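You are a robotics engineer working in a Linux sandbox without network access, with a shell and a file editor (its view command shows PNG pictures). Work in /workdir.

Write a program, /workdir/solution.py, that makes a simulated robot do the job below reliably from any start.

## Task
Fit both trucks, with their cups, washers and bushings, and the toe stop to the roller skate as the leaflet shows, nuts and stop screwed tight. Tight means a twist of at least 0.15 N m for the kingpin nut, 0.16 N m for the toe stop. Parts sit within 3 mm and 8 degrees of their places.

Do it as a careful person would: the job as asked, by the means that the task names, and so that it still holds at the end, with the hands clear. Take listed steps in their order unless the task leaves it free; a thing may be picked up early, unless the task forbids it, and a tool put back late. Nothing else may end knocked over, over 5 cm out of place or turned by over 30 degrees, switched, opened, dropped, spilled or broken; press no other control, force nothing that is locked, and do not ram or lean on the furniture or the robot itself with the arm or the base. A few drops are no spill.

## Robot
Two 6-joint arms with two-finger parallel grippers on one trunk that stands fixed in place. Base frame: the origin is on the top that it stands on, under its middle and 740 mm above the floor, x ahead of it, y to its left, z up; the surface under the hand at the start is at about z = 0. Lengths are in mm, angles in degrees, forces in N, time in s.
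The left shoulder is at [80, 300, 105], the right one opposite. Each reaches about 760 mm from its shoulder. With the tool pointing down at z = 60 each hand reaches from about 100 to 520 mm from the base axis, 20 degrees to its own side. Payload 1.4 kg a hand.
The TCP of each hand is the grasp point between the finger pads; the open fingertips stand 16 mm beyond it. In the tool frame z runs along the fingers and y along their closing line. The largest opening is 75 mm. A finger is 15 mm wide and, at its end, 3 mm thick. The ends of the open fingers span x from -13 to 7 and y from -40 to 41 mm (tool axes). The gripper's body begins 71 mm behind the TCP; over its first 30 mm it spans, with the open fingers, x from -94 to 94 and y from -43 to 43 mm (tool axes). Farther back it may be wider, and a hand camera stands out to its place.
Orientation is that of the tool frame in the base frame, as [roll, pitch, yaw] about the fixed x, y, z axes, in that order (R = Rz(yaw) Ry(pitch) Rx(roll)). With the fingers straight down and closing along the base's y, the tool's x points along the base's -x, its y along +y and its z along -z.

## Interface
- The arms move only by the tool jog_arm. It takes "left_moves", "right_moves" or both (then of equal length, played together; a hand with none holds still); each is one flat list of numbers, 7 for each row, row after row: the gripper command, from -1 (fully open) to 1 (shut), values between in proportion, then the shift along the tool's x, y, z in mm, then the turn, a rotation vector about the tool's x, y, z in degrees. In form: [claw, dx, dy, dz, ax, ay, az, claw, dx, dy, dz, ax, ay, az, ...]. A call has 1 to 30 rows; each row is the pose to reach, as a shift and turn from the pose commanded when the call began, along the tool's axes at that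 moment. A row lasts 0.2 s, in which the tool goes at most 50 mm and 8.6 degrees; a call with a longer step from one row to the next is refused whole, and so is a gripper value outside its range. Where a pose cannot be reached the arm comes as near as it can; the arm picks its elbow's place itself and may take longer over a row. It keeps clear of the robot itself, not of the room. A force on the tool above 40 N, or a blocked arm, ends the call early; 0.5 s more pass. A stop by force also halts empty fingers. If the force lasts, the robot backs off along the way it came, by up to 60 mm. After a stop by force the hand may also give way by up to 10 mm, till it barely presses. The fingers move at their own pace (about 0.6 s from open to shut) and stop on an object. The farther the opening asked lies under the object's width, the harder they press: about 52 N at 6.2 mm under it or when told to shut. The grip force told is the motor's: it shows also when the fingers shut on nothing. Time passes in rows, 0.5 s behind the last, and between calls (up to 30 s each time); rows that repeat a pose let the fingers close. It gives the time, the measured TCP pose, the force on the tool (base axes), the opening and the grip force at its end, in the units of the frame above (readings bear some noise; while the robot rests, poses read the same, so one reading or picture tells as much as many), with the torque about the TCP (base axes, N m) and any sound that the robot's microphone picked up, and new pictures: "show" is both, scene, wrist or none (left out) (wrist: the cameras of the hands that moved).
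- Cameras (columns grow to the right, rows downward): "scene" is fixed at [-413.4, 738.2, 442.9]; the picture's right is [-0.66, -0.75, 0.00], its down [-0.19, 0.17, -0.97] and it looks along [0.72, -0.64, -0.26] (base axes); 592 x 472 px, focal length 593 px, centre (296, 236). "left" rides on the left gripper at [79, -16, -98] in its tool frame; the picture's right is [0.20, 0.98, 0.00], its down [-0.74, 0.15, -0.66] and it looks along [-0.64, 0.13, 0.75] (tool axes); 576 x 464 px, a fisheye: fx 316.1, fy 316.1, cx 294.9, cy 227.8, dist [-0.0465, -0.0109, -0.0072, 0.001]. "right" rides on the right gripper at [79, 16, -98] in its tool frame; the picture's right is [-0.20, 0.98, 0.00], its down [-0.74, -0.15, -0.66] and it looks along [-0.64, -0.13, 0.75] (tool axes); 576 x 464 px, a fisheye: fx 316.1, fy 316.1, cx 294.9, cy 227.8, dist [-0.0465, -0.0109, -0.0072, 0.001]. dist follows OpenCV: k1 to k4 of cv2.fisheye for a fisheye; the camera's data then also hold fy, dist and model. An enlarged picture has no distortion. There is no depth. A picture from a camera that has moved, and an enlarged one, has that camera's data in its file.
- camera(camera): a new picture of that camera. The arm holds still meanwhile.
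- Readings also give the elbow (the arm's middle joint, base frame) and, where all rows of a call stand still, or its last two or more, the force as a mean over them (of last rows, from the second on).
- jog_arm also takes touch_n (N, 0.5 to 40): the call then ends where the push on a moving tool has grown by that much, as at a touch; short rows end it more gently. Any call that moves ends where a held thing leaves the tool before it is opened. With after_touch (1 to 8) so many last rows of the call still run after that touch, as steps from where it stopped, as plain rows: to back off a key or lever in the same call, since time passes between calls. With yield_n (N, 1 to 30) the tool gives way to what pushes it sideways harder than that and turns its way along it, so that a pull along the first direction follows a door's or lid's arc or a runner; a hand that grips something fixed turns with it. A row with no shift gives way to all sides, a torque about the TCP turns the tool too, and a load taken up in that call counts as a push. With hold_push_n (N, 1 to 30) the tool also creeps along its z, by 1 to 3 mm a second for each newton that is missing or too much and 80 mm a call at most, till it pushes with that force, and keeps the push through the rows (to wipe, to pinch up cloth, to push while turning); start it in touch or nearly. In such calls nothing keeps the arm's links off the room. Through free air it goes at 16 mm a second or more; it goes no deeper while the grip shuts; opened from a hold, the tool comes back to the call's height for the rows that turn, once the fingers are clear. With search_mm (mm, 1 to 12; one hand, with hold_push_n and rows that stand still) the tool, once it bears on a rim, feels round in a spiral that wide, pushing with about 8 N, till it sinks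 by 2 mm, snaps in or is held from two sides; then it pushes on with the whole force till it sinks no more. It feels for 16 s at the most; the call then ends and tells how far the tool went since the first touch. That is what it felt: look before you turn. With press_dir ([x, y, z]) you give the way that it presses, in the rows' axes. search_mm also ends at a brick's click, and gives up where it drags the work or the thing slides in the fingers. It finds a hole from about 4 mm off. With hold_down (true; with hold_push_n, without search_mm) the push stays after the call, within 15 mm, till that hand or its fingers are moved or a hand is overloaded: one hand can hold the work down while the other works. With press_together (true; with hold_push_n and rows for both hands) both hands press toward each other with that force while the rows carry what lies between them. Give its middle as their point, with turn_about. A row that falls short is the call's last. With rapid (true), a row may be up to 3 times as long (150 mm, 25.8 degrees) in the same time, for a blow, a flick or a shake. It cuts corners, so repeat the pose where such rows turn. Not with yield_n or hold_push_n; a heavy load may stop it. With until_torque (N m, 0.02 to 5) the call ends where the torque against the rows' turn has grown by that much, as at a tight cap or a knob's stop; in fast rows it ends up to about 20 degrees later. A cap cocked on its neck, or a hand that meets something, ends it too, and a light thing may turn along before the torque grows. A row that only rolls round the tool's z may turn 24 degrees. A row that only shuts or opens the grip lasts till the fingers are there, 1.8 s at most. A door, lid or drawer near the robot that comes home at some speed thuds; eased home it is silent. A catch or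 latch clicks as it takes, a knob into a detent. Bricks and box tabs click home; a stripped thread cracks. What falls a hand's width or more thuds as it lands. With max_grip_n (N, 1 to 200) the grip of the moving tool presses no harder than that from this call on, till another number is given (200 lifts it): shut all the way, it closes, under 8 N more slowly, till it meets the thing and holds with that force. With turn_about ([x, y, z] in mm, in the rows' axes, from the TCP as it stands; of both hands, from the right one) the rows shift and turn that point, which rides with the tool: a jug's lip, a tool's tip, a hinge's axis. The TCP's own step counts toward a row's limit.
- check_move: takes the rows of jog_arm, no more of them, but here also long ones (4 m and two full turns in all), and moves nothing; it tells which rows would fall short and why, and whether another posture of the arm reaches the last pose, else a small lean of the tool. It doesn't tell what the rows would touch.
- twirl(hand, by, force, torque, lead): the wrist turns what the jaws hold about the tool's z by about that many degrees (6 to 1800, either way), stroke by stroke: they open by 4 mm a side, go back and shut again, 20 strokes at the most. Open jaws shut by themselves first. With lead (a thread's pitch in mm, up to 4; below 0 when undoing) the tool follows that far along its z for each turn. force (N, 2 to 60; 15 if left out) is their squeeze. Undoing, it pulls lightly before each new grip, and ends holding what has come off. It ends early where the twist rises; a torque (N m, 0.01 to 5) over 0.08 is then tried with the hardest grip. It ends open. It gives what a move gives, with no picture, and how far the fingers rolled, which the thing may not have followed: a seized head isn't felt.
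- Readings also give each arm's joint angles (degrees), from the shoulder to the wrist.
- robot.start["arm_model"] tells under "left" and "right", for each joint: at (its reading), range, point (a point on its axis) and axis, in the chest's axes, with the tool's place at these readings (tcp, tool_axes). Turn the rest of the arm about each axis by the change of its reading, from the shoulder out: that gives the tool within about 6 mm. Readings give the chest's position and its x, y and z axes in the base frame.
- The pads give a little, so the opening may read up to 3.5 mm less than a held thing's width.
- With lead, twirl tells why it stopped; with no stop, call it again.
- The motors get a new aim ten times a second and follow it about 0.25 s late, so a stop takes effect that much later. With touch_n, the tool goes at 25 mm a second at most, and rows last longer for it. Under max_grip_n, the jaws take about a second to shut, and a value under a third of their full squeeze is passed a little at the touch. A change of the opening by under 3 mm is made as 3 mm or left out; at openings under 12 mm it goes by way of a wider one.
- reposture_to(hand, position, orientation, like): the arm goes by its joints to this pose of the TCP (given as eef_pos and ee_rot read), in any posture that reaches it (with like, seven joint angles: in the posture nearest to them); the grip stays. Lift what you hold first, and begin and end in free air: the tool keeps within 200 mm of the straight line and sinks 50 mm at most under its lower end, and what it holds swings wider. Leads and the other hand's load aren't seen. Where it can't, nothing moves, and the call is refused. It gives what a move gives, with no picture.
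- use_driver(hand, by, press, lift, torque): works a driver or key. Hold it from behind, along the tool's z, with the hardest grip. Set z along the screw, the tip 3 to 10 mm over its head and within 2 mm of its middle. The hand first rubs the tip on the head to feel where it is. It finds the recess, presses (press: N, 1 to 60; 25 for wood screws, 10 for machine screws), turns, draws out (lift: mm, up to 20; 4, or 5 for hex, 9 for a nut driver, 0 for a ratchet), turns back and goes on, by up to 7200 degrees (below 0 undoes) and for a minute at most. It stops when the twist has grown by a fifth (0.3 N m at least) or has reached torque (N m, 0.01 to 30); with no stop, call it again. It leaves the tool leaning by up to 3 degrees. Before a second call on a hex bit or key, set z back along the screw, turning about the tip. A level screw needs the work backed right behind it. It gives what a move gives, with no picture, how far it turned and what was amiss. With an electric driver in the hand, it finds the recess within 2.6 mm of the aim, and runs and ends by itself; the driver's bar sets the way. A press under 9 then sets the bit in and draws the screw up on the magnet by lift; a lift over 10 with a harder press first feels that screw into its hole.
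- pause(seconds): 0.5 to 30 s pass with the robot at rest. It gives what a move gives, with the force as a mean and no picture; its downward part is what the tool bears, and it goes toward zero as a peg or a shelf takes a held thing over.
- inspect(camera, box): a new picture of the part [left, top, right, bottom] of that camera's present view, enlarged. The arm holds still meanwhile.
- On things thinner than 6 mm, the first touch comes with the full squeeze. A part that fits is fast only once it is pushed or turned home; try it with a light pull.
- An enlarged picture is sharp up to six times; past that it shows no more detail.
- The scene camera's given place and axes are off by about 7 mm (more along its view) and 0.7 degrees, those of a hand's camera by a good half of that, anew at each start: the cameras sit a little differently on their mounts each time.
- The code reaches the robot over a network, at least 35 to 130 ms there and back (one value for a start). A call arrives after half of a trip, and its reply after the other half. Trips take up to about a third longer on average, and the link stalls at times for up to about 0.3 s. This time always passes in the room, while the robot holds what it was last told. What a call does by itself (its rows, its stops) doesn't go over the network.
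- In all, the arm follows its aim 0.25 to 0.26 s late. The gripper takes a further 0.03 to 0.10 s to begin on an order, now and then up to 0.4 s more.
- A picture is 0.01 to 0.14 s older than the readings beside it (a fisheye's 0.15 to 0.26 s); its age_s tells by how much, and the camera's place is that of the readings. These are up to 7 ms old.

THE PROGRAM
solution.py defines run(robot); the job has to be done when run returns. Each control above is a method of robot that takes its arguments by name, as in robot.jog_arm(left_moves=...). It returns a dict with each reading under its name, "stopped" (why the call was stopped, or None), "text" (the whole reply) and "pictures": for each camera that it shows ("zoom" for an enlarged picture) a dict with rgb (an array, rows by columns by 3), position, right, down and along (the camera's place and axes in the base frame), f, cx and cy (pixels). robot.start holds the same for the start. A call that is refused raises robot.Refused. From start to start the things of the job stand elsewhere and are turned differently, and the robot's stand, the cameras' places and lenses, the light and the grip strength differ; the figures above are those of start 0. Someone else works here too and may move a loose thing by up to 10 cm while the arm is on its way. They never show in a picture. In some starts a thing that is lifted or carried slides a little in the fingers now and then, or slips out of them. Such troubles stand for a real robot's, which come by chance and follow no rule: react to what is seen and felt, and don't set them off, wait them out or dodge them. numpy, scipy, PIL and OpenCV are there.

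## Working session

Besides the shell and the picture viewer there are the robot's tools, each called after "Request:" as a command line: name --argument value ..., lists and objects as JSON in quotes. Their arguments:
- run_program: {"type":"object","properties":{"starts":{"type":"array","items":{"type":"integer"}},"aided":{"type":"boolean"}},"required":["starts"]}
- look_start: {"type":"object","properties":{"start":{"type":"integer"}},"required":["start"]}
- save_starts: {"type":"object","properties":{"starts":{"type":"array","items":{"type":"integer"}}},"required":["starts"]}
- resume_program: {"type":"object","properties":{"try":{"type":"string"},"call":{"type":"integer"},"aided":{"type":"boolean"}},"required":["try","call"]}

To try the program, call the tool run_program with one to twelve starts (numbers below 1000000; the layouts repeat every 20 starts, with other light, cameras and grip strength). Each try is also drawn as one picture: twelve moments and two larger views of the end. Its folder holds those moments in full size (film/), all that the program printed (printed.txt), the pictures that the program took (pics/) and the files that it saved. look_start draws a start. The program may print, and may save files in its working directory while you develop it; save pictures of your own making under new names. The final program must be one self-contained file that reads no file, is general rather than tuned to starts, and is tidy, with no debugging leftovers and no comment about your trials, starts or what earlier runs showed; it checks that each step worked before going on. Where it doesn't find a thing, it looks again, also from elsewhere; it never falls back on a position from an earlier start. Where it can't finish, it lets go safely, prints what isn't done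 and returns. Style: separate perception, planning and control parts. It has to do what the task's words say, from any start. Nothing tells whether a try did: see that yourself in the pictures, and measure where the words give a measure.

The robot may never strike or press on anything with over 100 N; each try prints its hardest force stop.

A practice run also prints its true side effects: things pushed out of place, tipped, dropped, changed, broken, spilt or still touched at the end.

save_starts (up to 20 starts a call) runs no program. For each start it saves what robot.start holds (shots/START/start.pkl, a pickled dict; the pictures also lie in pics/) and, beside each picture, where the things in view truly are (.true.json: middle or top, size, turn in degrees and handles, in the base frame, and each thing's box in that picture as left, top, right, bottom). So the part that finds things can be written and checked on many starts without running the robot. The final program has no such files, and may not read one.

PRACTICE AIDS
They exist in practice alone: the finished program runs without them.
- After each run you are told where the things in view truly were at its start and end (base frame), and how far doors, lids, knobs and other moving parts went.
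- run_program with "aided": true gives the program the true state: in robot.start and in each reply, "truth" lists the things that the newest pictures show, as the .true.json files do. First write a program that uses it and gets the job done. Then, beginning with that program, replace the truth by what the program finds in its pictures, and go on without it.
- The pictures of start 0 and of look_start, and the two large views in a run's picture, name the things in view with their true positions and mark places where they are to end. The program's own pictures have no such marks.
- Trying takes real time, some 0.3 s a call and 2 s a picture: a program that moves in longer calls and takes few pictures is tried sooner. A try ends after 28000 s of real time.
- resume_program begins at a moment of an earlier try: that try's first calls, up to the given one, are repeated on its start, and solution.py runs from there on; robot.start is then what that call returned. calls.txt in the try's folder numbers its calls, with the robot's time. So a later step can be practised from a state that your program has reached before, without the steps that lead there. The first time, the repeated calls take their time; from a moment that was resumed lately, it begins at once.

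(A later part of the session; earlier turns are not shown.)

```bash
cd /workdir && cat src/f_space.py src/g_plan.py
```

```text
# ======================================================================================
# Planning
# ======================================================================================

class Obstacles:
    """Boxes (pose, three half sizes) and upright drums (pose, radius and half height)."""

    def __init__(self, items):
        self.poses = np.array([T for T, _ in items])
        self.round = np.array([len(half) == 2 for _, half in items])
        self.half = np.array([(half[0], half[-2], half[-1]) for _, half in items], float)

    def _distances(self, points, which):
        T = self.poses[which]
        R = T[:, :3, :3]
        local = (points @ np.hstack(R)).reshape(points.shape[:-1] + (len(T), 3))
        local = np.abs(local - np.einsum("ki,kij->kj", T[:, :3, 3], R))
        drum = self.round[which]
        local[..., drum, 0] = local[..., drum, 1] = norm(local[..., drum, :2])
        beyond = local - self.half[which]
        inside = np.minimum(beyond.max(-1), 0)
        beyond[..., drum, 1] = 0
        return norm(np.maximum(beyond, 0)) + inside

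    def clearance(self, T, spheres, enough=40.0):
        """The gap between the obstacles and spheres that ride on each of the poses T (n, 4, 4)."""
        result = np.full(len(T), enough)
        for group in np.array_split(spheres, -(-len(spheres) // 24)):
            middle = group.mean(0, keepdims=True)
            bound = (norm(group[:, :3] - middle[:, :3]) + group[:, 3]).max()
            near = self._distances(place_beads(T, middle)[:, 0], slice(None)) - bound < result[:, None]
            for k in np.flatnonzero(near.any(0)):
                rows = near[:, k]
                gaps = self._distances(place_beads(T[rows], group), [k])[..., 0] - group[:, 3]
                result[rows] = np.minimum(result[rows], gaps.min(1))
        return result


class Space:
    """Where one arm, with its opening and its load, may go while the other stands still."""

    def __init__(self, arm, obstacles, other=(), gap=None):
        self.arm, self.other, self.base = arm, other, arm.calibration.base
        fixed = MAST + [drum(shift(shoulder(-arm.side)), 64, -105, 50)]
        things = obstacles + [(self.base @ T, half) for T, half in fixed]
        self.things, self.obstacles = Obstacles(things), Obstacles(things + FLOORS)
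        self.hand = arm.hand(gap)

    def hand_clearance(self, T, enough=40.0):
        return self.obstacles.clearance(T, self.hand, enough)

    def arm_gaps(self, q):
        """The gaps of the links to the room, and of the whole arm to itself and the other arm, one kind a row."""
        links = [self.base @ T for T in link_poses(self.arm.side, q)[:5]] + [self.arm.true_pose(q)]
        groups = LINK_BEADS + [coarse(self.hand)]
        centres = [place_beads(T, group) for T, group in zip(links, groups)]

        def apart(i, others, radii):
            squares = ((centres[i] ** 2).sum(-1)[..., None] + (others ** 2).sum(-1)[..., None, :]
                       - 2 * centres[i] @ np.swapaxes(others, -1, -2))
            return (np.sqrt(np.abs(squares)) - groups[i][:, 3:] - radii).min((1, 2))

        gaps = [self.obstacles.clearance(links[i], groups[i]) for i in (1, 2, 3, 4)]
        gaps += [apart(i, centres[k], groups[k][:, 3]) + 4 for i, k in ((5, 0), (5, 1), (3, 0), (4, 0))]
        if len(self.other):
            gaps += [apart(i, self.other[:, :3], self.other[:, 3]) - 12 for i in (1, 2, 3, 4, 5)]
        return np.array(gaps)

    def gaps(self, q):
        return np.vstack([self.hand_clearance(self.arm.true_pose(q)), self.arm_gaps(q)])

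    def clearance(self, q):
        return self.gaps(q).min(0)

    def route(self, start, goal, rng, margin):
        """Joint waypoints from start to goal, found by growing paths from both ends, or None.

        Near the ends, gaps may be as narrow as they are there.
        """
        ends = np.array([start, goal])
        spots, gaps = forward(self.arm.side, ends)[:, :3, 3], self.gaps(ends)
        if gaps[:, 1].min() < -5:
            return None

        def free(a, b):
            q = np.linspace(a, b, int(np.abs((b - a) * [1, 1, 1, 0.6, 0.5, 0.3]).max() / 1.5) + 2)
            away = norm(forward(self.arm.side, q)[:, None, :3, 3] - spots)
            wanted = np.maximum(gaps[:, None] + 0.15 * away, np.minimum(gaps[:, None] + 0.5 * away, 0)) - 1.5
            return (self.gaps(q) > np.minimum(wanted.min(-1), margin)).all()

        if free(start, goal):
            return [goal]
        scale = rng.uniform(0.2, 1, (600, 1)) * [35, 35, 40, 35, 30, 40]
        vias = start + (goal - start) * rng.uniform(0, 1, (600, 1)) + rng.standard_normal((600, 6)) * scale
        vias = vias[(slack(vias) > 3) & (vias[:, 2] > 30)]
        vias = vias[self.clearance(vias) > margin + 8]
        trees = [[start]], [[goal]]
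        for via in vias[np.argsort(norm(vias - start) + norm(vias - goal))]:
            paths = []
            for tree in trees:
                near = sorted(tree[1:], key=lambda path: norm(path[-1] - via) + 15 * len(path))[:2]
                paths.append(next((path + [via] for path in tree[:1] + near if free(path[-1], via)), None))
                tree += filter(None, paths[-1:])
            if all(paths):
                return paths[0][1:] + paths[1][-2::-1]
        return None


class Seat:
    """Where a part is to end. Over its `pose`, the part first meets the skate at the height `entry`
    and is let go at the height `release`."""

    def __init__(self, name, kind, base, height, entry, release):
        self.name, self.kind, self.pose = name, kind, base @ shift(EZ * height)
        self.entry, self.release = entry - height, release - height
        self.threaded = kind in (NUT, STOP)

    def at(self, height):
        return shift(EZ * height) @ self.pose


def seats():
    """The leaflet's steps, in their order."""
    axles = [pin @ turn(EZ * yaw) for pin, yaw in zip(PINS, (90, -90))]
    layers = [("cup", CUP, SOCKETS, 7.9, SOCKET_TOP + 7.9, 7.4),
              ("lower washer", WASHER, PINS, 5.2, PIN_TOP + 1.2, 30),
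              ("lower bushing", BUSHING, PINS, 12.4, PIN_TOP + 6, 30),
              ("truck", TRUCK, axles, 21, PIN_TOP + 2.6, 20),
              ("upper bushing", BUSHING, PINS, 29.6, PIN_TOP + 6, 44),
              ("upper washer", WASHER, PINS, 36.8, PIN_TOP + 1.2, 45),
              ("nut", NUT, PINS, 43.5, PIN_TOP + 5.5, 48.1)]
    return [Seat(f"{end} {name}", kind, base, *heights) for name, kind, bases, *heights in layers
            for end, base in zip(("rear", "front"), bases)] + [Seat("toe stop", STOP, BOSS, 29.1, BOSS_TOP + 19, 31.1)]


LEANS = np.array([-75, -60, -45, -30, -15, 0, 12, 22, 28, 34, 40, 46, 53, 62, 75, 88])
BEARINGS = np.arange(-180, 180, 6)
LIFT, LOW_LIFT, NUDGE, CUP_TWIST = 85.0, 52.0, 60.0, 48
OVERVIEW = np.array([0, -30, 110, 84, 85, 0.0])
PARKINGS = np.array([(swing, *bends, 90, 0.0) for swing in (-10, -30, -55, -80, -110)
                     for bends in ((0, 95, 75), (-30, 110, 75), (-35, 85, 60), (20, 55, 70))])


class Grip:
    """The tool's pose in a part's frame. The pads are over `spot`, and the fingertips as low as it is."""

    def __init__(self, spot, bearing, lean, width, cost, roll=0):
        T = pose(aim(bearing, lean, roll)) @ shift(-PAD)
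        self.pose = shift(spot - EZ * place_beads(T, TIP_CORNERS)[..., 2:].min(-2)) @ T
        self.lean, self.width, self.cost = lean, width, cost


@functools.cache
def grips(kind):
    """The ways to hold a part, cheapest first. Round parts take these turned about z as well."""
    if kind is TRUCK:
        found = [Grip((x, 0, -4), 180, lean, 15, abs(lean - 58) / 20)
                 for lean, x in ((44, 41.8), (50, 41.7), (56, 41.5), (64, 41.1), (75, 40.3), (88, 39))]
        found += [Grip((27.6, 0, 3.6), bearing, lean, 23, 1 + abs(lean - 38) / 20)
                  for lean in LEANS[abs(LEANS) < 50] for bearing in (-90, 90)]
    else:
        offsets = ((0, 0), (0, 2), (-3, 0), (3, 0)) + ((0, 5.3),) * (kind is WASHER)
        found = [Grip((x, 0, kind.grip_floor + z), 0, lean, 2 * kind.radius, (abs(x) + z) / 3 + abs(lean - 38) / 20)
                 for lean in LEANS for x, z in offsets]
        if not kind.two_sided:
            found += [Grip((0, 0, kind.half - 12), 0, lean, 2 * kind.radius, 4) for lean in range(120, 241, 15)]
        if kind is not STOP:
            found += [Grip((0, 0, 0), 0, 90, 2 * kind.half, 5, roll) for roll in (-90, 90)]
    return sorted(found, key=lambda grip: grip.cost)


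class Hold:
    """A way for an arm to take or leave a part whose `pose` is turned so that the grip applies to it.

    The hand comes down from the height `lift`, and `then` is the hold at which it will let go.
    """

    def __init__(self, cost=np.inf, arm=None, pose=None, grip=None, opening=None, lift=None, then=None):
        self.cost, self.arm, self.pose, self.grip = cost, arm, pose, grip
        self.opening, self.lift, self.then = opening, lift, then

    def __lt__(self, other):
        return self.cost < other.cost

    def __bool__(self):
        return self.arm is not None


def spins(kind, degrees=BEARINGS):
    return ORIGIN[None] if kind is TRUCK else pose(rot(np.asarray(degrees)[:, None] * EZ))


def swings(cost):
    """How far one can turn clockwise from each of BEARINGS before the cost is infinite."""
    angles = np.full(len(cost), -6)
    for i in np.tile(np.flatnonzero(np.isfinite(cost)), 2):
        angles[i] = angles[i - 1] + 6
    return angles


def raised(T, height, way=EZ):
    return shift(way * height) @ T


def way_out(T):
    """The most upward direction that is square to the line on which the fingers close."""
    closing = T[..., :3, 1]
    return unit(EZ - closing * closing[..., 2:])


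class Planner:
    """Chooses grips, postures and viewpoints, shunning holds like those that have `failed`."""

    def __init__(self, world):
        self.world, self.rng = world, np.random.default_rng(0)
        self.failed = []

    def space(self, arm, gap=None, target=None, at=None, other=None, clutter=0.0, parts=True):
        """`target` is a part that the fingers may touch, put `at` a pose; `other` are postures of the other arm;
        things not yet seen may lie anywhere up to the height `clutter`."""
        obstacles = FIXTURES + [slab(ORIGIN, (-700, -900, -50), (500, 900, clutter))] * (clutter > 0)
        for part in self.world.parts:
            if part is target:
                obstacles += [(at @ T, half) for T, half in part.kind.guards if at is not None]
            elif not part.frame.parent and (parts or part.seat):
                obstacles += [(part.frame.T @ T, half) for T, half in part.kind.bulk]
        return Space(arm, obstacles, () if other is None else self.world.other(arm).body(other), gap)

    @staticmethod
    def strain(space, stages, leeway=0.0):
        """What it costs to take the tool through poses of shape (stages, choices, 4, 4); infinite where it can't."""
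        stages = np.array(stages)
        cost, ends = np.full(stages.shape[1], np.inf), stages[[0, -1]]
        alive = np.flatnonzero(slack(backward(space.arm.side, inverse(space.base) @ ends)).min(0) > -3)
        if len(alive):
            gaps = space.hand_clearance(stages[:, alive].reshape(-1, 4, 4), 2.0)
            alive = alive[gaps.reshape(len(stages), -1).min(0) > 0.3 - leeway]
        if len(alive):
            T = ends[:, alive].reshape(-1, 4, 4)
            q = space.arm.solve(T, 2)
            room, gaps = slack(q), space.arm_gaps(q).min(0)
            each = ramp(room, 13, 3) + ramp(gaps, 20, 3) + 3 * ramp(gaps, 12, 3)
            each += 2 * ramp(space.things.clearance(T, space.hand, 10.0), 10, 0)
            each += ramp(space.arm.side * (space.base[1, 3] - T[:, 1, 3]), 0, 150)
            cost[alive] = np.where((room > 4.5 - leeway) & (gaps > 4 - leeway), each, np.inf).reshape(2, -1).sum(0)
        return cost

    def placing(self, arm, in_part, width, seat, leeway=0.0):
        """How best to bring a part to its seat with the tool at the pose `in_part`."""
        space = self.space(arm, parts=False)
        space.hand = hand_beads(arm.side, width + 6)
        poses = seat.pose @ spins(seat.kind)
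        cost = self.strain(space, [raised(poses @ in_part, h) for h in (seat.release, seat.entry, seat.entry + 18)], leeway)
        if seat.threaded:
            cost = np.where(swings(cost) >= 24, cost / 2 + 80 / np.clip(swings(cost), 1, 90), np.inf)
        else:
            cost = np.where(swings(cost) >= CUP_TWIST * (seat.kind is CUP), cost, np.inf)
            cost += np.abs(arm.solve(poses @ in_part)[:, 4] - 90) / 30
        return Hold(cost.min(), arm, poses[cost.argmin()]) if np.isfinite(cost.min()) else Hold()

    def swing(self, arm, seat, T, opening):
        """For the tool's pose T at a seat, turned by each of BEARINGS, how far it can swing clockwise."""
        space = self.space(arm, parts=False)
        space.hand = hand_beads(arm.side, opening)
        poses = seat.pose @ spins(seat.kind) @ inverse(seat.pose) @ T
        return swings(self.strain(space, [raised(poses, h) for h in (0, 8)], -0.7)), poses

    def screwing(self, seat):
        """The longest stroke at a seat that can be entered halfway, as its angle, the arm, and the tool's first pose."""
        options = []
        for arm, lean in itertools.product(self.world.arms, (46, 52, 58)):
            grip = Grip((0, 0, seat.kind.grip_floor), 0, lean, 2 * seat.kind.radius, 0)
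            angles, poses = self.swing(arm, seat, seat.pose @ grip.pose, grip.width + 13)
            angle = min(angles.max(), 114)
            first = angles.argmax() - (angles.max() - angle) // 12
            if slack(arm.solve(raised(poses[first - angle // 12], 40))) < 3:
                angle = 0
            merit = angle + angles.max() / 10 - abs(lean - 52) + self.rng.uniform(0, 10 * len(self.failed))
            options.append((merit, angle, arm, poses[first]))
        return max(options, key=lambda option: option[0])[1:]

    def holding(self, space, kind, T, grip, limit=np.inf):
        """The cheapest way, under a limit, to have the fingers round a part that lies at T."""
        faces = [T @ turn(EX * flip) for flip in (0, 180)[:1 + kind.two_sided]]
        poses = np.concatenate([T @ spins(kind, np.arctan2(T[2, 1], T[2, 0]) / DEG + BEARINGS[::2]) for T in faces])
        tools = poses @ grip.pose
        level = (np.abs(tools[:, 2, 1]) < 0.55) & (tools[:, 2, 2] < -0.3)
        poses, tools, best = poses[level], tools[level], Hold(limit)
        low = LIFT if kind is TRUCK else LOW_LIFT
        for margin, lift, extra in ((14, LIFT, 0), (10, low, 1.2), (7, low, 2)):
            if len(tools) and grip.cost + extra < best.cost:
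                space.hand = hand_beads(space.arm.side, grip.width + margin)
                cost = self.strain(space, [raised(tools, h, way_out(tools)) for h in (0, 6, 12, 20, 35, 50, lift)])
                cost += 6 * np.abs(tools[:, 2, 1]) + grip.cost + extra
                for hold in self.failed:
                    cost += 3 * (hold.arm is space.arm) * ramp(norm(to_twist(inverse(hold.pose @ hold.grip.pose) @ tools)), 60, 0)
                best = min(best, Hold(cost.min(), space.arm, poses[cost.argmin()], grip, grip.width + margin, lift))
        return best or Hold()

    def still_free(self, hold, part, T):
        """Whether the hand can still go down to the pose T round a part that has been measured anew."""
        space = self.space(hold.arm, hold.opening, part, part.frame.T)
        poses = raised(T, np.arange(0, hold.lift, 8)[:, None], way_out(T))
        return space.things.clearance(poses, space.hand).min() > -2

    def fits_at(self, arm, seat, T):
        """Whether the hand has room to come down to a seat with the pose T."""
        space = self.space(arm, parts=False)
        space.hand = hand_beads(arm.side, arm.gap)
        return np.isfinite(self.strain(space, [raised(T[None], h) for h in (seat.release, seat.entry + 10)], 4)[0])

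    def picking(self, part, T, onward):
        """The cheapest way to take a part from the pose T, where `onward(arm, grip)` is the hold that follows."""
        best = Hold()
        for arm in self.world.arms:
            space = self.space(arm, target=part, at=T)
            for grip in grips(part.kind):
                then = grip.cost < best.cost and onward(arm, grip)
                hold = then and self.holding(space, part.kind, T, grip, best.cost - then.cost)
                if hold:
                    best, hold.then, hold.cost = hold, then, hold.cost + then.cost
        return best

    def rests(self, part, side=0):
        """Poses, in no order, in which a part can lie on free and even ground; on one side only, if given."""
        kind, count = part.kind, 1500
        places = self.rng.uniform((-200, -450, 0), (110, 450, 0), (count, 3))
        places[:, 2] = floor_level(places)
        if kind is TRUCK:
            lying = np.array([shift(EZ * 27) @ turn(-EY * 26) @ shift(-AXLE[:3, 3])])
        else:
            axes = {WASHER: [EZ], STOP: [EX, unit(EX - EZ / 4), unit(EX - EZ / 4), -EZ]}.get(kind, [EZ, EX, unit(EX - EZ / 4)])
            lying = np.array([pose(rot_onto(EZ, axis), EZ * kind.drop(axis)) for axis in axes])
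        poses = pose(rot(self.rng.uniform(0, 360, (count, 1)) * EZ), places) @ lying[np.arange(count) % len(lying)]
        around = place_beads(poses, kind.beads)[:, :, None] + 35 * heading(np.arange(0, 360, 45))
        even = (floor_level(around) == places[:, 2, None, None]).all((1, 2)) & (places[:, 1] * side > -60)
        room = self.space(self.world.arms[0], target=part).things.clearance(poses, kind.beads)
        return poses[even & (room > (10 if kind is TRUCK else 25))]

    def leaving(self, arm, part, grip, T):
        return self.holding(self.space(arm, target=part, at=T), part.kind, T, grip)

    def detour(self, part, seat, to_seat):
        """A way to move a part to where it is easier to take; failing that, to turn it as far as may be."""
        takes = sorted(filter(None, (self.leaving(arm, part, grip, part.frame.T)
                                     for arm in self.world.arms for grip in grips(part.kind))))
        takes = list({(take.arm, take.grip.lean, take.grip.pose[:3, 1].round().tobytes()): take for take in takes[::-1]}.values())
        found, rests = [], self.rests(part, np.sign(seat.pose[1, 3]) * (part.kind is TRUCK))[:150]

        def moves(T, extra):
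            leaves = ((take, self.leaving(take.arm, part, take.grip, T)) for take in takes)
            return min((Hold(take.cost + leave.cost + extra, take.arm, take.pose, take.grip, take.opening, take.lift, leave)
                        for take, leave in leaves if leave), default=Hold())

        for T in rests:
            onward = takes and len(found) < 6 and self.picking(part, T, to_seat)
            found += filter(None, [onward and moves(T, onward.cost)])
        if not found:
            found = [moves(T, 400 - norm(rotvec(T[:3, :3].T @ part.frame.T[:3, :3])) * (part.kind is TRUCK) - 50 * T[2, 2])
                     for T in rests[:30]]
        return min(filter(None, found), default=Hold())

    def fetching(self, parts, seat):
        """The part to take and the hold for it. The hold that follows is at the seat if it has no grip."""
        to_seat = functools.cache(lambda arm, grip: self.placing(arm, grip.pose, grip.width, seat))
        options = [(self.picking(part, part.frame.T, to_seat), part) for part in parts]
        for part in parts:
            if min(hold for hold, _ in options).cost > (14 if part is parts[0] else 100):
                options.append((self.detour(part, seat, to_seat), part))
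        return min(options, key=lambda option: option[0])[::-1]

    def nudging(self, part):
        """A hold beside a part from which the fingertips can push it, along the hold's x, to where it has more room."""
        draws = self.rng.uniform(0, (360, 360, 45, 360), (6000, 4))
        poses, best = pose(rot(draws[:, :1] * EZ), part.centre), Hold()
        path = np.array([poses @ shift(EX * NUDGE * share) for share in (0.4, 0.7, 1)])
        places, spot = path[..., :3, 3], (-part.kind.beads[0, 3] - 14, 0, -min(part.kind.half / 2, 3))
        bases = apply(self.world.calibration.base, np.array([shoulder(-1), shoulder(1)]))
        room = self.space(self.world.arms[0], target=part).things.clearance(path.reshape(-1, 4, 4), part.kind.beads)
        worth = room.reshape(3, -1).mean(0) / 5 + norm((places[-1, :, None] - bases)[..., :2]).min(1).clip(0, 170) / 8
        worth[(floor_level(places) > floor_level(part.centre)).any(0)] = -np.inf
        tools = poses @ Grip(spot, *draws.T[1:3], 0, 0, draws[:, 3]).pose
        stages = [raised(raised(tools, NUDGE * share, poses[:, :3, 0]), height) for share, height in (
            (0, 0), (0, 25), (0.25, 0), (0.5, 0), (0.75, 0), (1, 25), (1, 0))]
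        for arm in self.world.arms:
            space = self.space(arm, 6, part)
            cost = self.strain(space, stages) + self.strain(space, raised(np.array(stages)[[0, -1]], LOW_LIFT))
            cost += draws[:, 2] / 20 - worth
            i = cost.argmin()
            best = min(best, Hold(cost[i], arm, poses[i], Grip(spot, *draws[i, 1:3], 6, 0, draws[i, 3]), 6, LOW_LIFT))
        return best

    def viewpoints(self, space, target, elevations, distances, count=4000):
        """Free postures in which the arm's camera has the target beside its fingers, and the camera's poses."""
        arm, draw = space.arm, lambda low, high: self.rng.uniform(low, high, (count, 1))
        R = rot(draw(0, 360) * EZ) @ rot((90 + draw(*elevations)) * EY)
        eyes = target - R[:, :, 2] * draw(*distances)
        cameras = pose(R @ rot(draw(0, 360) * EZ) @ rot(draw(-18, 18) * EY - draw(17, 26) * EX), eyes)
        T = cameras @ inverse(arm.camera.T)
        chosen = np.flatnonzero(slack(backward(arm.side, inverse(space.base) @ T)) > 3)[:300]
        if not len(chosen):
            return np.zeros((0, 6)), cameras[:0]
        q = arm.solve(T[chosen])
        free = (slack(q) > 3) & (space.clearance(q) > 18)
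        return q[free], cameras[chosen][free]

    def parking(self, arm, worker_postures):
        """The posture that best keeps an arm out of the other's way, and the gap that it leaves."""
        gaps = np.minimum(self.space(arm, other=worker_postures, clutter=CLUTTER).clearance(PARKINGS), 25)
        return PARKINGS[(gaps > gaps.max() - 2).argmax()], gaps.max()

    def searching(self, arm, points, interest):
        """The posture, high over whatever may lie about, that shows the most of interest, and how much that is."""
        space = self.space(arm, WIDE_OPEN, other=self.world.other(arm).q, clutter=CLUTTER)
        likely = points[self.rng.choice(len(points), 4000, p=interest / interest.sum())]
        q, cameras = self.viewpoints(space, likely, (30, 90), (230, 420))
        if not len(q):
            return None, 0.0
        gains = self.world.view_quality(arm, cameras, likely[:300]).mean(1) / (1 + norm(q - arm.q) / 400)
        return q[gains.argmax()], gains.max()

    def watching(self, arm, worker_postures, scene, spots, across):
        """A posture from which the arm sees these spots, as nearly square to `across` as it can."""
        target = spots.mean(0)
        space = self.space(arm, WIDE_OPEN, other=worker_postures, clutter=CLUTTER)
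        q, cameras = self.viewpoints(space, target, (8, 40), (150, 250), 8000)
        solids, costs = solids_of(scene), []
        for eye in cameras[:, :3, 3]:
            depth, which = cast_rays(solids, eye, unit(spots - eye))
            hidden = depth < norm(spots - eye) - [22 * (solids[i][0].paint != "finger") for i in which]
            sight = unit(target - eye)
            costs.append(8 * hidden.mean() + 4 * (unit(sight[:2]) @ unit(across[:2])) ** 2 + 3 * abs(sight[2] + 0.35)
                         + norm(target - eye) / 100)
        return q[np.argmin(costs)] if costs else None
```

```bash
cd /workdir && cat src/h_rig.py src/i_scout.py
```

```text
# ======================================================================================
# Control
# ======================================================================================

class Trouble(Exception):
    """A step didn't work."""


class Rig:
    """Moves the arms and takes pictures."""

    RUN_UP = np.array([1.0, 0, 0, 0, 1.5, 1.5])

    def __init__(self, robot, world, planner):
        self.robot, self.world, self.planner = robot, world, planner

    def play(self, arm, postures, opening=None, **options):
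        """Commands one posture a row; gives the reason for a stop, if there was one."""
        openings = np.minimum(np.broadcast_to(arm.opening if opening is None else opening, len(postures)), WIDE_OPEN)
        postures, arm.opening = np.array(postures), openings[-1]
        while len(postures):
            poses = forward(arm.side, postures[:30])
            twists = to_twist(inverse(arm.goal) @ poses)
            count = int(np.cumprod(norm(twists[:, :3]) < 165).sum())
            rows = np.c_[1 - 2 * openings[:count] / WIDE_OPEN, twists[:count, 3:], twists[:count, :3]]
            try:
                reply = self.robot.jog_arm(**{arm.name + "_moves": rows.ravel().tolist()}, **options)
            except self.robot.Refused as refusal:
                return str(refusal)
            for step in np.diff([backward(arm.side, arm.goal), *postures[:count]], axis=0):
                arm.backlash = np.clip(arm.backlash + step / 0.35, -1, 1)
            for each in self.world.arms:
                each.read(reply)
            if reply["stopped"]:
                arm.goal = forward(arm.side, arm.q)
                return reply["stopped"]
            arm.goal, postures, openings = poses[count - 1], postures[count:], openings[count:]
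            if "out of reach" in reply["text"] and np.abs(backward(arm.side, arm.goal) - arm.q).max() > 2.5:
                self.restart(arm, reply)
                return "out of reach"
        return None

    def restart(self, arm, reply):
        """Makes the commanded pose the measured one."""
        arm.goal = forward(arm.side, arm.q)
        with contextlib.suppress(self.robot.Refused):
            arm.read(self.robot.reposture_to(hand=arm.name, position=reply[arm.name + "_eef_pos"],
                                             orientation=reply[arm.name + "_ee_rot"]))

    @staticmethod
    def glide(arm, start, end):
        """Postures from start to end that begin and end gently and keep to the limits of a row."""
        for count in itertools.count(1):
            share = 0.5 - 0.5 * np.cos(np.linspace(0.4, np.pi - 0.4, count + 1)) / np.cos(0.4)
            postures = start + (end - start) * share[:, None]
            poses = forward(arm.side, postures)
            steps = to_twist(inverse(poses[:-1]) @ poses[1:])
            if norm(steps[:, :3]).max() < 8.2 and norm(steps[:, 3:]).max() < 46:
                return list(postures[1:])

    def follow(self, arm, waypoints, opening=None, **options):
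        if slack(np.array(waypoints)).min() < -3:
            raise Trouble(f"the {arm.name} arm doesn't reach that far")
        waypoints = [backward(arm.side, arm.goal), *np.clip(waypoints, JOINT_LOW + 0.2, JOINT_HIGH - 0.2)]
        stop = self.play(arm, sum((self.glide(arm, a, b) for a, b in zip(waypoints, waypoints[1:])), []),
                         opening, **options)
        if stop:
            raise Trouble(f"the {arm.name} arm was stopped: {stop}")

    def travel(self, arm, q, opening=None):
        """Goes to a posture, round whatever is in the way."""
        gap = max(arm.gap, opening or 0)
        level = min(lowest(arm.true_pose(end), arm.hand(gap)) for end in (arm.q, q))
        space = self.planner.space(arm, gap, other=self.world.other(arm).q, clutter=np.clip(level - 3, 35, CLUTTER))
        routes = (space.route(arm.q, q, self.planner.rng, margin) for margin in (18, 12, 7) if slack(q) > 0)
        route = next(filter(None, routes), None)
        if route is None:
            raise Trouble(f"the {arm.name} arm has no way to go")
        self.follow(arm, route + [q], opening)

    def settle(self, arm, T, tolerance=0.55):
        """Brings the tool to a pose by the same run-up each time, so that friction and backlash repeat."""
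        middle, low = arm.solve(np.array([raised(T, 3.2), T]))
        high = low + 2.5 * (middle - low)
        for _ in range(4):
            self.follow(arm, np.array([high - self.RUN_UP] * 2 + [high] * 2 + [middle, low, low]) + arm.lag)
            arm.lag = np.clip(arm.lag + (low - arm.q) * (0.5 if arm.lag.any() else 1), -3, 3)
            if norm((arm.tool.T - T)[:2, 3]) < tolerance:
                break

    def trim(self, arm, T, tolerance=0.8):
        """Commands beyond a pose by as much as the tool stays short of it."""
        for _ in range(2):
            if norm((arm.tool.T - T)[:3, 3]) > tolerance:
                arm.lag = np.clip(backward(arm.side, arm.goal) - arm.q, -3, 3)
                self.follow(arm, [arm.solve(T) + arm.lag])

    def slide(self, arm, T, start, end, pace=4.0, way=EZ):
        """Moves straight between two heights over a pose, `pace` mm a row."""
        heights = np.linspace(start, end, int(abs(end - start) / pace) + 2)[1:]
        self.follow(arm, arm.solve(raised(T, heights[:, None], way)) + arm.lag)

    def rise(self, arm):
        """Lifts the hand until it is clear of the table and the skate, or as far as it goes."""
        heights, T, arm.lag = np.arange(0, 101, 10), arm.tool.T, np.zeros(6)
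        poses = raised(T, heights[:, None])
        reached = np.cumprod(slack(arm.solve(poses)) > 1) > 0
        gaps = np.where(reached, self.planner.space(arm, clutter=CLUTTER).hand_clearance(poses, 10.0), -np.inf)
        if gaps.argmax():
            self.slide(arm, T, 0, heights[gaps.argmax()], 8)

    def make_way(self, arm, postures):
        """Parks the other arm clear of these postures."""
        other = self.world.other(arm)
        parked, gap = self.planner.parking(other, np.vstack([postures, arm.q]))
        if gap < -4:
            raise Trouble(f"the {other.name} arm can't make way")
        if norm(other.q - parked) > 6:
            self.travel(other, parked)

    def grip(self, arm, opening, rows=3, **options):
        self.follow(arm, [backward(arm.side, arm.goal)] * rows, opening, **options)

    def picture(self, arm):
        return Picture(self.robot.camera(camera=arm.name)["pictures"][arm.name], arm.camera, arm.cast)

    def close_up(self, arm, centre, radius):
        """An enlarged picture of a sphere."""
        sight = apply(inverse(arm.camera.world), centre)
        half = np.clip(arm.lens.focal[0] * radius / norm(sight), 40, 200)
        middle = np.clip(arm.lens.pixels(sight), half, arm.lens.size - half)
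        corners = [int(v) for v in (*(middle - half), *(middle + half))]
        return Picture(self.robot.inspect(camera=arm.name, box=corners)["pictures"]["zoom"], arm.camera, arm.cast)


GROUND = np.stack(np.meshgrid(np.arange(-400, 361, 20), np.arange(-560, 561, 20), 15.0), -1).reshape(-1, 3)
PAINTS = {"pink": (STOP,), "yellow": (BUSHING,), "steel": (CUP, WASHER)}
LOOKALIKES = {STOP: (TRUCK,), BUSHING: (NUT,)}


class Scout:
    """Looks for the board and the parts. `interest` tells where on the GROUND it still pays to look."""

    def __init__(self, world, planner, rig):
        self.world, self.planner, self.rig = world, planner, rig
        self.start_afresh(50)

    def start_afresh(self, spread_mm):
        self.interest = np.exp(-norm(np.maximum(np.abs(GROUND[:, :2]) - MAT_HALF - 20, 0)) / spread_mm)
        self.dismissed = []

    def find_board(self, start):
        world, rig = self.world, self.rig
        nominal = {arm: arm.camera.T for arm in world.arms}
        for arm in world.arms:
            world.find_mount(arm, [Picture(start["pictures"][arm.name], arm.camera)], nominal[arm])
        for swing in (0, 12, -12):
            for arm in world.arms:
                rig.follow(arm, [OVERVIEW + (swing, 0, 0, 0, 0, 0)] * 2)
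            pictures = {arm: rig.picture(arm) for arm in world.arms}
            if world.find_board(pictures) > 300:
                break
        else:
            raise Trouble("the board isn't to be seen")
        for arm, picture in pictures.items():
            world.find_cast(arm, picture)
            world.find_mount(arm, [rig.close_up(arm, arm.tool.T[:3, 3], 50), picture], nominal[arm])
            world.find_hand(arm, picture)
            world.find_cast(arm, picture)
        for arm, picture in pictures.items():
            self.notice(arm, picture)

    def look(self, arm):
        picture = self.rig.picture(arm)
        self.world.find_hand(arm, picture)
        self.notice(arm, picture)

    def search(self, found, views):
        """Looks round from up to so many places until found()."""
        for _ in range(views):
            if found():
                break
            options = [(*self.planner.searching(arm, GROUND, self.interest), arm) for arm in self.world.arms]
            q, gain, arm = max(options, key=lambda option: option[1])
            if gain > 0:
                with contextlib.suppress(Trouble):
                    self.rig.travel(arm, q, WIDE_OPEN)
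                    self.look(arm)
        return found()

    def suspect(self, place, spread_mm):
        self.interest = np.maximum(self.interest, np.exp(-norm((GROUND - place)[:, :2]) / spread_mm))

    def lose(self, part):
        self.suspect(part.centre, 120)
        self.world.parts.remove(part)
        self.dismissed = []

    def notice(self, arm, picture):
        """Strikes off the parts that a picture shows to be gone, and looks closely at what is new in it."""
        world, spotter = self.world, Spotter(self.world, picture)
        if spotter.gone:
            for part in spotter.gone:
                self.lose(part)
            spotter = Spotter(world, picture)
        self.interest *= 1 - 0.9 * world.view_quality(arm, [arm.camera.world], GROUND)[0]
        if world.missing(WASHER) > 0:
            self.check_pegs(arm)
        for paint, kinds in PAINTS.items():
            if paint == "steel" and world.missing(*kinds) > 0:
                spotter = Spotter(world, picture)
            for place, area in spotter.spots(paint):
                if any(part.covers(place) for part in world.parts):
                    continue
                axle, share = spotter.axle(place) if paint == "pink" else (None, 0)
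                if share > 0.62:
                    view = self.rig.close_up(arm, axle[:3, 3], 100)
                    self.adopt(view, place, *identify_truck(world.scene(), view, axle))
                elif area < (2200 if paint == "pink" else 1100) and self.worth_a_look(place, kinds):
                    view = self.rig.close_up(arm, place, 45)
                    self.adopt(view, place, *identify_round(world.scene(), view, place, kinds))

    def worth_a_look(self, place, kinds):
        looks = sum(norm(place - other) < 20 for other in self.dismissed)
        return looks < ((0, 2) if CUP in kinds else (1, 4))[self.world.missing(*kinds, *LOOKALIKES.get(kinds[0], ())) > 0]

    def check_pegs(self, arm):
        places = np.array(WASHER_PEGS)[:, :3, 3] + EZ * 23.2
        for place, quality in zip(places, self.world.view_quality(arm, [arm.camera.world], places)[0]):
            if quality > 0.3 and not any(part.covers(place) for part in self.world.parts):
                if self.worth_a_look(place, PAINTS["steel"]):
                    view = self.rig.close_up(arm, place, 35)
                    self.adopt(view, place, *best_match(self.world.scene(), view, [Part(WASHER, shift(place))], 8, (2, 2, 4, 1)))

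    def adopt(self, view, place, part, support):
        if support < (0.5 if part.kind is WASHER else 0.42):
            self.dismissed.append(place)
            if part.kind not in PAINTS["steel"]:
                self.suspect(place, 30)
            return
        for other in self.world.loose(*KIT):
            if norm(other.centre - part.centre) < 12 or (other.kind is part.kind and other.covers(part.centre)):
                self.world.parts.remove(other)
        self.world.parts.append(part)
        self.classify(part, view)

    def classify(self, part, view):
        if part.kind in (NUT, BUSHING):
            part.nut_odds += nut_odds(self.world.scene(part), view, part)
            self.world.sort_rings()

    def confirm(self, arm, part, afresh):
        """Fits a loose part from close by; raises Trouble if it isn't what and where it was thought to be."""
        world, kind, before = self.world, part.kind, part.frame.T
        if part not in world.parts:
            raise Trouble(f"a {kind.name} was moved")
        view = self.rig.close_up(arm, part.centre, 90 if kind is TRUCK else kind.radius + 24)
        part.doubt(*((3, 3, 4, 2) if kind is TRUCK else (1.5, 1.5, 4, 1)))
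        support = world.find_part(part, [view], 8)
        if afresh and part.centre[2] < 60:
            scene = world.scene(part)
            other, rival = (identify_truck(scene, view, part.frame.T @ shift(AXLE[:3, 3])) if kind is TRUCK else
                            identify_round(scene, view, part.centre, [kind]))
            if rival > max(support + 0.04, 0.3):
                part.frame.T, support = nearest_twin(kind, other.frame.T, before), rival
        if support < (0.34 if afresh and kind in PAINTS["steel"] else 0.22):
            self.lose(part)
            raise Trouble(f"a {kind.name} was moved")
        self.classify(part, view)
        change = to_twist(inverse(before) @ part.frame.T)
        if part.kind is not kind or norm(change[:3]) > 8 or norm(change[3:]) > 8:
            raise Trouble(f"a {kind.name} lies otherwise than it seemed")
```

```bash
cd /workdir && cat src/j_job.py
```

```text
SQUEEZE = {CUP: 25, WASHER: 25, BUSHING: 20, TRUCK: 200, NUT: 200, STOP: 25}
PITCH, TIGHT = 1.25, 0.24


class Fitter:
    """Takes parts, brings them to the skate and screws them on."""

    def __init__(self, robot):
        self.world = World(robot.start)
        self.planner = Planner(self.world)
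        self.rig = Rig(robot, self.world, self.planner)
        self.scout = Scout(self.world, self.planner, self.rig)
        self.hold = Hold()

    def approach(self, hold, opening=None):
        """Brings the hand over a hold, and has a look."""
        arm, T = hold.arm, hold.pose @ hold.grip.pose
        postures = arm.solve(np.array([raised(T, hold.lift, way_out(T)), T]))
        self.rig.make_way(arm, postures)
        self.rig.travel(arm, postures[0], opening)
        arm.lag = np.zeros(6)
        self.scout.look(arm)

    def pick(self, part, hold):
        arm, rig, grip = hold.arm, self.rig, hold.grip
        part.frame.T, self.hold = hold.pose, hold
        self.approach(hold, hold.opening)
        for high, low, pace in ((hold.lift, 20, 14), (20, 0, 4)):
            self.scout.confirm(arm, part, high == hold.lift)
            part.frame.T = nearest_twin(part.kind, part.frame.T, hold.pose)
            T = part.frame.T @ grip.pose
            if not self.planner.still_free(hold, part, T):
                raise Trouble(f"something is in the way of a {part.kind.name}")
            rig.slide(arm, T, high, low, pace, way_out(T))
            rig.trim(arm, raised(T, low, way_out(T)), 1.0)
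        if part.kind is WASHER and apply(grip.pose, TIP_CORNERS)[:, 2].min() > -WASHER.half:
            rig.slide(arm, T, 0, -3, 1.5)
        rig.grip(arm, 0, max_grip_n=SQUEEZE[part.kind])
        part.attach(arm.tool)
        arm.held, part.frame.T[1, 3] = part, inverse(grip.pose)[1, 3]
        self.check_grip(arm)
        rig.slide(arm, T, 0, 20, 7, way_out(T))
        rig.slide(arm, T, 20, hold.lift, 16, way_out(T))
        self.check_grip(arm)

    def check_grip(self, arm):
        if not -5 < arm.gap - self.hold.grip.width < 2.5:
            raise Trouble(f"the {arm.name} hand doesn't hold a {arm.held.kind.name} as it should")

    def let_go(self, arm, opening):
        part, arm.held = arm.held, None
        part.attach(None)
        self.rig.grip(arm, opening)
        return part

    def put_down(self, hold):
        arm, part, T = hold.arm, hold.arm.held, hold.pose @ hold.grip.pose
        self.approach(hold)
        self.check_grip(arm)
        T = raised(T, max(lowest(hold.pose, part.kind.beads) - lowest(T @ part.frame.T, part.kind.beads), 0))
        self.rig.slide(arm, T, hold.lift, 12, 14, way_out(T))
        self.rig.trim(arm, raised(T, 12, way_out(T)), 1.5)
        self.rig.slide(arm, T, 12, -0.5, 3, way_out(T))
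        self.let_go(arm, hold.opening).frame.T = hold.pose
        self.rig.slide(arm, T, 0, hold.lift, 10, way_out(T))
        self.scout.look(arm)
        self.scout.confirm(arm, part, True)

    def nudge(self, part):
        """Pushes a round part out of a tight spot, if that can be done. It is then to be sought anew."""
        hold, rig = part.kind is not TRUCK and self.planner.nudging(part), self.rig
        if hold:
            self.approach(hold, hold.opening)
            self.scout.confirm(hold.arm, part, True)
            T, ahead = pose(hold.pose[:3, :3], part.centre) @ hold.grip.pose, hold.pose[:3, 0]
            rig.slide(hold.arm, T, hold.lift, 12, 14)
            rig.trim(hold.arm, raised(T, 12))
            rig.slide(hold.arm, T, 12, 0)
            rig.slide(hold.arm, T, 0, NUDGE, 3, ahead)
            rig.slide(hold.arm, raised(T, NUDGE, ahead), 0, hold.lift, 10)
        self.scout.lose(part)

    def fetch(self, seat):
        """Takes up a part in a grip that suits its seat, if need be after laying it down otherwise."""
        kind, world = seat.kind, self.world
        for _ in range(4):
            self.scout.search(lambda: world.missing(kind) <= 0, 6)
            if not self.scout.search(lambda: world.loose(kind), 14):
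                self.scout.start_afresh(150)
                raise Trouble(f"no {kind.name} is to be found")
            parts = sorted(world.loose(kind), key=lambda part: norm(part.centre - seat.pose[:3, 3]))
            if norm(parts[0].centre - seat.pose[:3, 3]) < 50:
                parts = parts[:1]
            elif kind is TRUCK:
                parts = [max(parts, key=lambda part: part.centre[1] * seat.pose[1, 3])]
            part, hold = self.planner.fetching(parts, seat)
            if not hold:
                self.nudge(part)
                raise Trouble(f"a {kind.name} lay where it can't be gripped")
            self.pick(part, hold)
            if hold.then.grip is None:
                return hold.arm
            self.put_down(hold.then)
        raise Trouble(f"a {kind.name} can't be turned the right way")

    def measure(self, arms, part, seat, sweep_mm, heights=()):
        """Fits a part in the hand or on the skate, also trying these heights; gives the arms that see it."""
        middle = (part.centre + (*seat.pose[:2, 3], SKATE[2, 3] + 12)) / 2
        views = {arm: self.rig.close_up(arm, middle, 70 if part.kind is TRUCK else 48) for arm in arms}
        if part.frame.parent:
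            R = block_diag(*[part.frame.T[:3, :3]] * 2)
            part.frame.expect(part.frame.T, R.T @ np.diag(np.square([3, 6, 3, 2, 1, 2])) @ R)
        else:
            part.doubt(3, 2, 1, 2.5)
        before = part.frame.T
        guesses = [before] + [nearest_twin(part.kind, seat.at(height), before) for height in heights]
        for sweep, enough in ((sweep_mm, 0.28), (14, 0.2 if part.frame.parent else 0.25)):
            supports = self.world.find_at_skate(part, views, sweep, guesses)
            seeing = [arm for arm, support in supports.items() if support > enough]
            if seeing or not supports:
                break
            part.frame.T, guesses = before, [before]
            for arm in arms:
                arm.refresh()
        return seeing

    def watch(self, arm, seat, T):
        """Brings the other hand's camera to where it sees this one work at a seat; gives the arms that look on."""
        other = self.world.other(arm)
        postures = arm.solve(raised(T, np.array([[seat.release], [seat.entry + 15]])))
        spots = seat.at(seat.entry + 6)[:3, 3] + [7 * heading(a) + EZ * z for a in range(0, 360, 60) for z in (-18, -2)]
        scene = [entry for entry in self.world.scene() if other.tool not in entry[1].chain()]
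        for _ in range(4):
            q = self.planner.watching(other, postures, scene, spots, spots.mean(0) - arm.camera.world[:3, 3])
            with contextlib.suppress(Trouble):
                if q is not None:
                    self.rig.travel(other, q, WIDE_OPEN)
                    if other in self.measure([arm, other], arm.held, seat, 6):
                        return [arm, other]
            self.check_grip(arm)
        self.measure([arm], arm.held, seat, 6)
        return [arm]

    @staticmethod
    def seated_tool(part, seat, near):
        """The tool's pose, as near to a given one as may be, at which the part that it holds is in its seat."""
        return nearest_twin(part.kind, seat.pose, near @ part.frame.T) @ inverse(part.frame.T)

    @staticmethod
    def offset(part, seat):
        """How far a part is beside its seat, and how far over it."""
        return norm((part.centre - seat.pose[:3, 3])[:2]), part.centre[2] - seat.pose[2, 3]

    def enter(self, arms, seat, T):
        """Lines the held part up by sight and lowers it onto its pin or into its hole.

        Gives the tool's pose for the seated part, and how far over that the tool has stopped.
        """
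        arm, part, rig = arms[0], arms[0].held, self.rig
        inside, depth = (2, 0.8) if part.kind is CUP else (max(seat.release, seat.entry - 7), 2.5)
        for _ in range(3):
            for look in range(5):
                T = self.seated_tool(part, seat, T)
                if not self.planner.fits_at(arm, seat, T):
                    raise Trouble(f"the {seat.name} has slipped in the hand")
                rig.settle(arm, raised(T, seat.entry + 3))
                self.check_grip(arm)
                if not self.measure(arms, part, seat, 0):
                    raise Trouble(f"the {seat.name} isn't to be seen in the hand")
                if self.offset(part, seat)[0] < 0.6 + 0.05 * look and part.axis[2] > 0.998:
                    break
            T = self.seated_tool(part, seat, T)
            rig.slide(arm, T, seat.entry + 3, inside, 2)
            self.check_grip(arm)
            self.measure(arms, part, seat, 7)
            beside, over = self.offset(part, seat)
            if beside < 2.5 and over < seat.entry - depth:
                return T, inside
            rig.slide(arm, T, inside, seat.entry + 10)
            self.measure(arms, part, seat, 6)
        raise Trouble(f"the {seat.name} doesn't go on")

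    def aim_pivot(self, arms, seat, T, height):
        """Lowers a truck on its pin till its pivot is just over the cup, and lines these two up."""
        arm, part, over_cup = arms[0], arms[0].held, 16
        self.rig.slide(arm, T, height, over_cup, 3)
        for _ in range(3):
            self.measure(arms, part, seat, 0)
            T = self.seated_tool(part, seat, T)
            if norm((apply(part.frame.world, PIVOT) - apply(seat.pose, PIVOT))[:2]) < 1:
                break
            self.rig.trim(arm, raised(T, over_cup), 0.3)
        return T, over_cup

    def twist_in(self, arm, seat, T):
        """Turns a cup to and fro in the mouth of its socket, pushing ever harder, till it has sunk."""
        mouth, level, angles = seat.entry - 2, arm.tool.T[2, 3], np.linspace(0, CUP_TWIST, 16)
        self.rig.make_way(arm, self.arc(arm, seat, T, angles[::5]))
        for push, part_turn in zip((6, 6, 10, 10, 16, 16, 24, 24), np.tile(np.r_[angles, angles[::-1]], 2).reshape(8, -1)):
            postures = self.arc(arm, seat, raised(T, mouth - 2), part_turn)
            self.rig.follow(arm, [q + overshoot(arm.side, q, -push * EZ) for q in postures])
            self.rig.follow(arm, [arm.q + overshoot(arm.side, arm.q, -EZ)])
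            if arm.tool.T[2, 3] < min(level - 4.2, T[2, 3] + 2) or arm.tool.T[2, 3] < T[2, 3] + 0.7:
                break
        return turn(-EZ * part_turn[-1], seat.pose[:3, 3]) @ T

    def place(self, arm, seat):
        part, rig, width = arm.held, self.rig, self.hold.grip.width
        plan = self.planner.placing(arm, inverse(part.frame.T), width, seat, 3) or self.hold.then
        T = plan.pose @ inverse(part.frame.T)
        rig.travel(arm, arm.solve(raised(T, seat.entry + 15)))
        arm.lag = np.zeros(6)
        rig.settle(arm, raised(T, seat.entry + 12), 10)
        arms = self.watch(arm, seat, T)
        T, height = self.enter(arms, seat, T)
        if part.kind is TRUCK:
            T, height = self.aim_pivot(arms, seat, T, height)
        if part.kind is CUP:
            T, arms = self.twist_in(arm, seat, T), [arm]
        elif height > seat.release:
            rig.slide(arm, T, height, seat.release, 3)
        if seat.threaded:
            angle = max(self.planner.swing(arm, seat, T, width + 7)[0][len(BEARINGS) // 2], 0)
            postures = self.arc(arm, seat, raised(T, seat.release + 1), np.arange(0, angle + 1, 6))
            rig.make_way(arm, postures[::3])
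            rig.follow(arm, postures)
            T, arms = turn(-EZ * angle, seat.pose[:3, 3]) @ T, [arm]
        self.let_go(arm, width + 7)
        part.frame.T = nearest_twin(part.kind, seat.at((seat.release + 3) * seat.threaded), part.frame.T)
        rig.slide(arm, T, seat.release, seat.entry + 15, 8)
        self.check_seat(arms, part, seat)

    def check_seat(self, arms, part, seat):
        """Marks a part that was let go as seated, if it is seen there."""
        if not self.measure(arms, part, seat, 3, np.arange(5, seat.entry + 1, 6)):
            self.scout.lose(part)
            raise Trouble(f"the {seat.name} isn't in its place")
        beside, over = self.offset(part, seat)
        if beside > 3 or over > (2.8 if part.kind in (CUP, TRUCK) else seat.entry - 2):
            raise Trouble(f"the {seat.name} doesn't sit right")
        part.seat = seat

    @staticmethod
    def arc(arm, seat, T, angles):
        """Postures that take the tool clockwise round a seat."""
        return list(arm.solve(np.array([turn(-EZ * angle, seat.pose[:3, 3]) @ T for angle in angles])))

    @staticmethod
    def turned(arm, T):
        """How far the tool has gone clockwise from a pose."""
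        return -rotvec(arm.tool.T[:3, :3] @ T[:3, :3].T)[2]

    def stroke(self, arm, seat, T, angle, limit=None):
        """Opens, goes back to the pose T, grips and turns: at once, or step by step till the twist passes a limit.

        Gives the twist at its end.
        """
        eased = 0.5 - 0.5 * np.cos(np.linspace(0.5, np.pi - 0.5, 8)) / np.cos(0.5)
        back = self.turned(arm, T) * eased[::-1]
        ahead = np.zeros(3) if limit else angle * eased
        stop = self.rig.play(arm, self.arc(arm, seat, T, np.r_[back, ahead]),
                             [2 * seat.kind.radius + 13] * len(back) + [0] * len(ahead),
                             rapid=True, max_grip_n=SQUEEZE[seat.kind])
        for reached in np.arange(12, angle + 1, 12):
            if limit and not stop and (reached == 12 or arm.torque[2] < limit):
                stop = self.rig.play(arm, self.arc(arm, seat, T, [reached - 6, reached]))
        if stop or abs(arm.gap + 1 - 2 * seat.kind.radius) > 4:
            raise Trouble(f"the {seat.name} couldn't be turned: {stop or 'the fingers missed it'}")
        return arm.torque[2]

    def tighten(self, part):
        """Screws a part down in quick strokes, then in slow ones until two in a row meet the twist asked for."""
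        seat, rig = part.seat, self.rig
        angle, arm, T = self.planner.screwing(seat)
        if angle < 30:
            raise Trouble(f"there is no room to turn the {seat.name}")
        height, advance = self.offset(part, seat)[1], PITCH * angle / 360
        rig.make_way(arm, self.arc(arm, seat, raised(T, height), np.linspace(0, angle, 5)))
        halfway = turn(-EZ * angle / 2, seat.pose[:3, 3]) @ T
        rig.travel(arm, arm.solve(raised(halfway, height + 25)), 2 * seat.kind.radius + 13)
        arm.lag, drags, met, former = np.zeros(6), [0.07], [], np.inf
        self.measure([arm], part, seat, 3)
        rig.slide(arm, halfway, height + 25, height, 8)
        while met[-2:] != [True, True]:
            self.measure([arm], part, seat, 2)
            height = max(self.offset(part, seat)[1], -0.5)
            if height > former - 0.5 or len(met) > 14:
                raise Trouble(f"the {seat.name} doesn't get tight")
            count = 0 if any(met) else min(int((height - 0.6) / advance), 8)
            former = height if count > 5 else np.inf
            for _ in range(count):
                height -= advance
                drags.append(self.stroke(arm, seat, raised(T, height), angle))
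            if count < 4:
                limit = np.median(drags) + TIGHT
                met.append(self.stroke(arm, seat, raised(T, height), angle, limit) >= limit)
            part.frame.T = nearest_twin(part.kind, seat.at(height), part.frame.T)
        rig.grip(arm, 2 * seat.kind.radius + 13, 1)
        rig.follow(arm, self.arc(arm, seat, raised(T, height), np.linspace(self.turned(arm, T), angle / 2, 6)))
        rig.slide(arm, halfway, height, 30, 8)
        self.measure([arm], part, seat, 2)
        if self.offset(part, seat)[1] > 2.5:
            raise Trouble(f"the {seat.name} jams before it is down")

    def recover(self):
        """Puts down what is held, or gives it up for lost, and lifts the hands clear."""
        for arm in self.world.arms:
            part = arm.held
            if part and (arm.gap < self.hold.grip.width - 5 and arm.gap < 2 or arm.tool.T[2, 3] < 55):
                self.scout.lose(self.let_go(arm, self.hold.opening))
            elif not part and arm.opening == 0:
                self.rig.grip(arm, arm.gap + 10)
            with contextlib.suppress(Trouble):
                self.rig.rise(arm)
        for arm in self.world.arms:
            if arm.held:
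                leaves = (self.planner.leaving(arm, arm.held, self.hold.grip, T) for T in self.planner.rests(arm.held)[:60])
                self.put_down(min(filter(None, leaves), default=self.hold))

    def fit(self, seat):
        """Does one step of the leaflet, with fresh attempts after troubles."""
        self.planner.failed = []
        for attempt in range(12):
            try:
                if attempt:
                    self.recover()
                if not any(part.seat is seat for part in self.world.parts):
                    self.place(self.fetch(seat), seat)
                if seat.threaded:
                    self.tighten(next(part for part in self.world.parts if part.seat is seat))
                return
            except Trouble as trouble:
                print(f"Fitting the {seat.name}: {trouble}.")
                self.planner.failed += filter(None, [self.hold])
        raise Trouble(f"the {seat.name} couldn't be fitted")

    def withdraw(self):
        with contextlib.suppress(Trouble):
            self.recover()
        for arm in 2 * self.world.arms:
            with contextlib.suppress(Trouble):
                self.rig.make_way(arm, arm.q)


def run(robot):
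    fitter, steps = Fitter(robot), seats()
    try:
        fitter.scout.find_board(robot.start)
        fitter.scout.search(lambda: fitter.world.missing(*KIT) <= 0, 14)
        while steps:
            fitter.fit(steps[0])
            steps.pop(0)
    except Trouble as trouble:
        print(f"Stopping, as {trouble}.")
    fitter.withdraw()
    print("Not done: " + ", ".join(seat.name for seat in steps) + "." if steps else "All parts are fitted and tight.")
```

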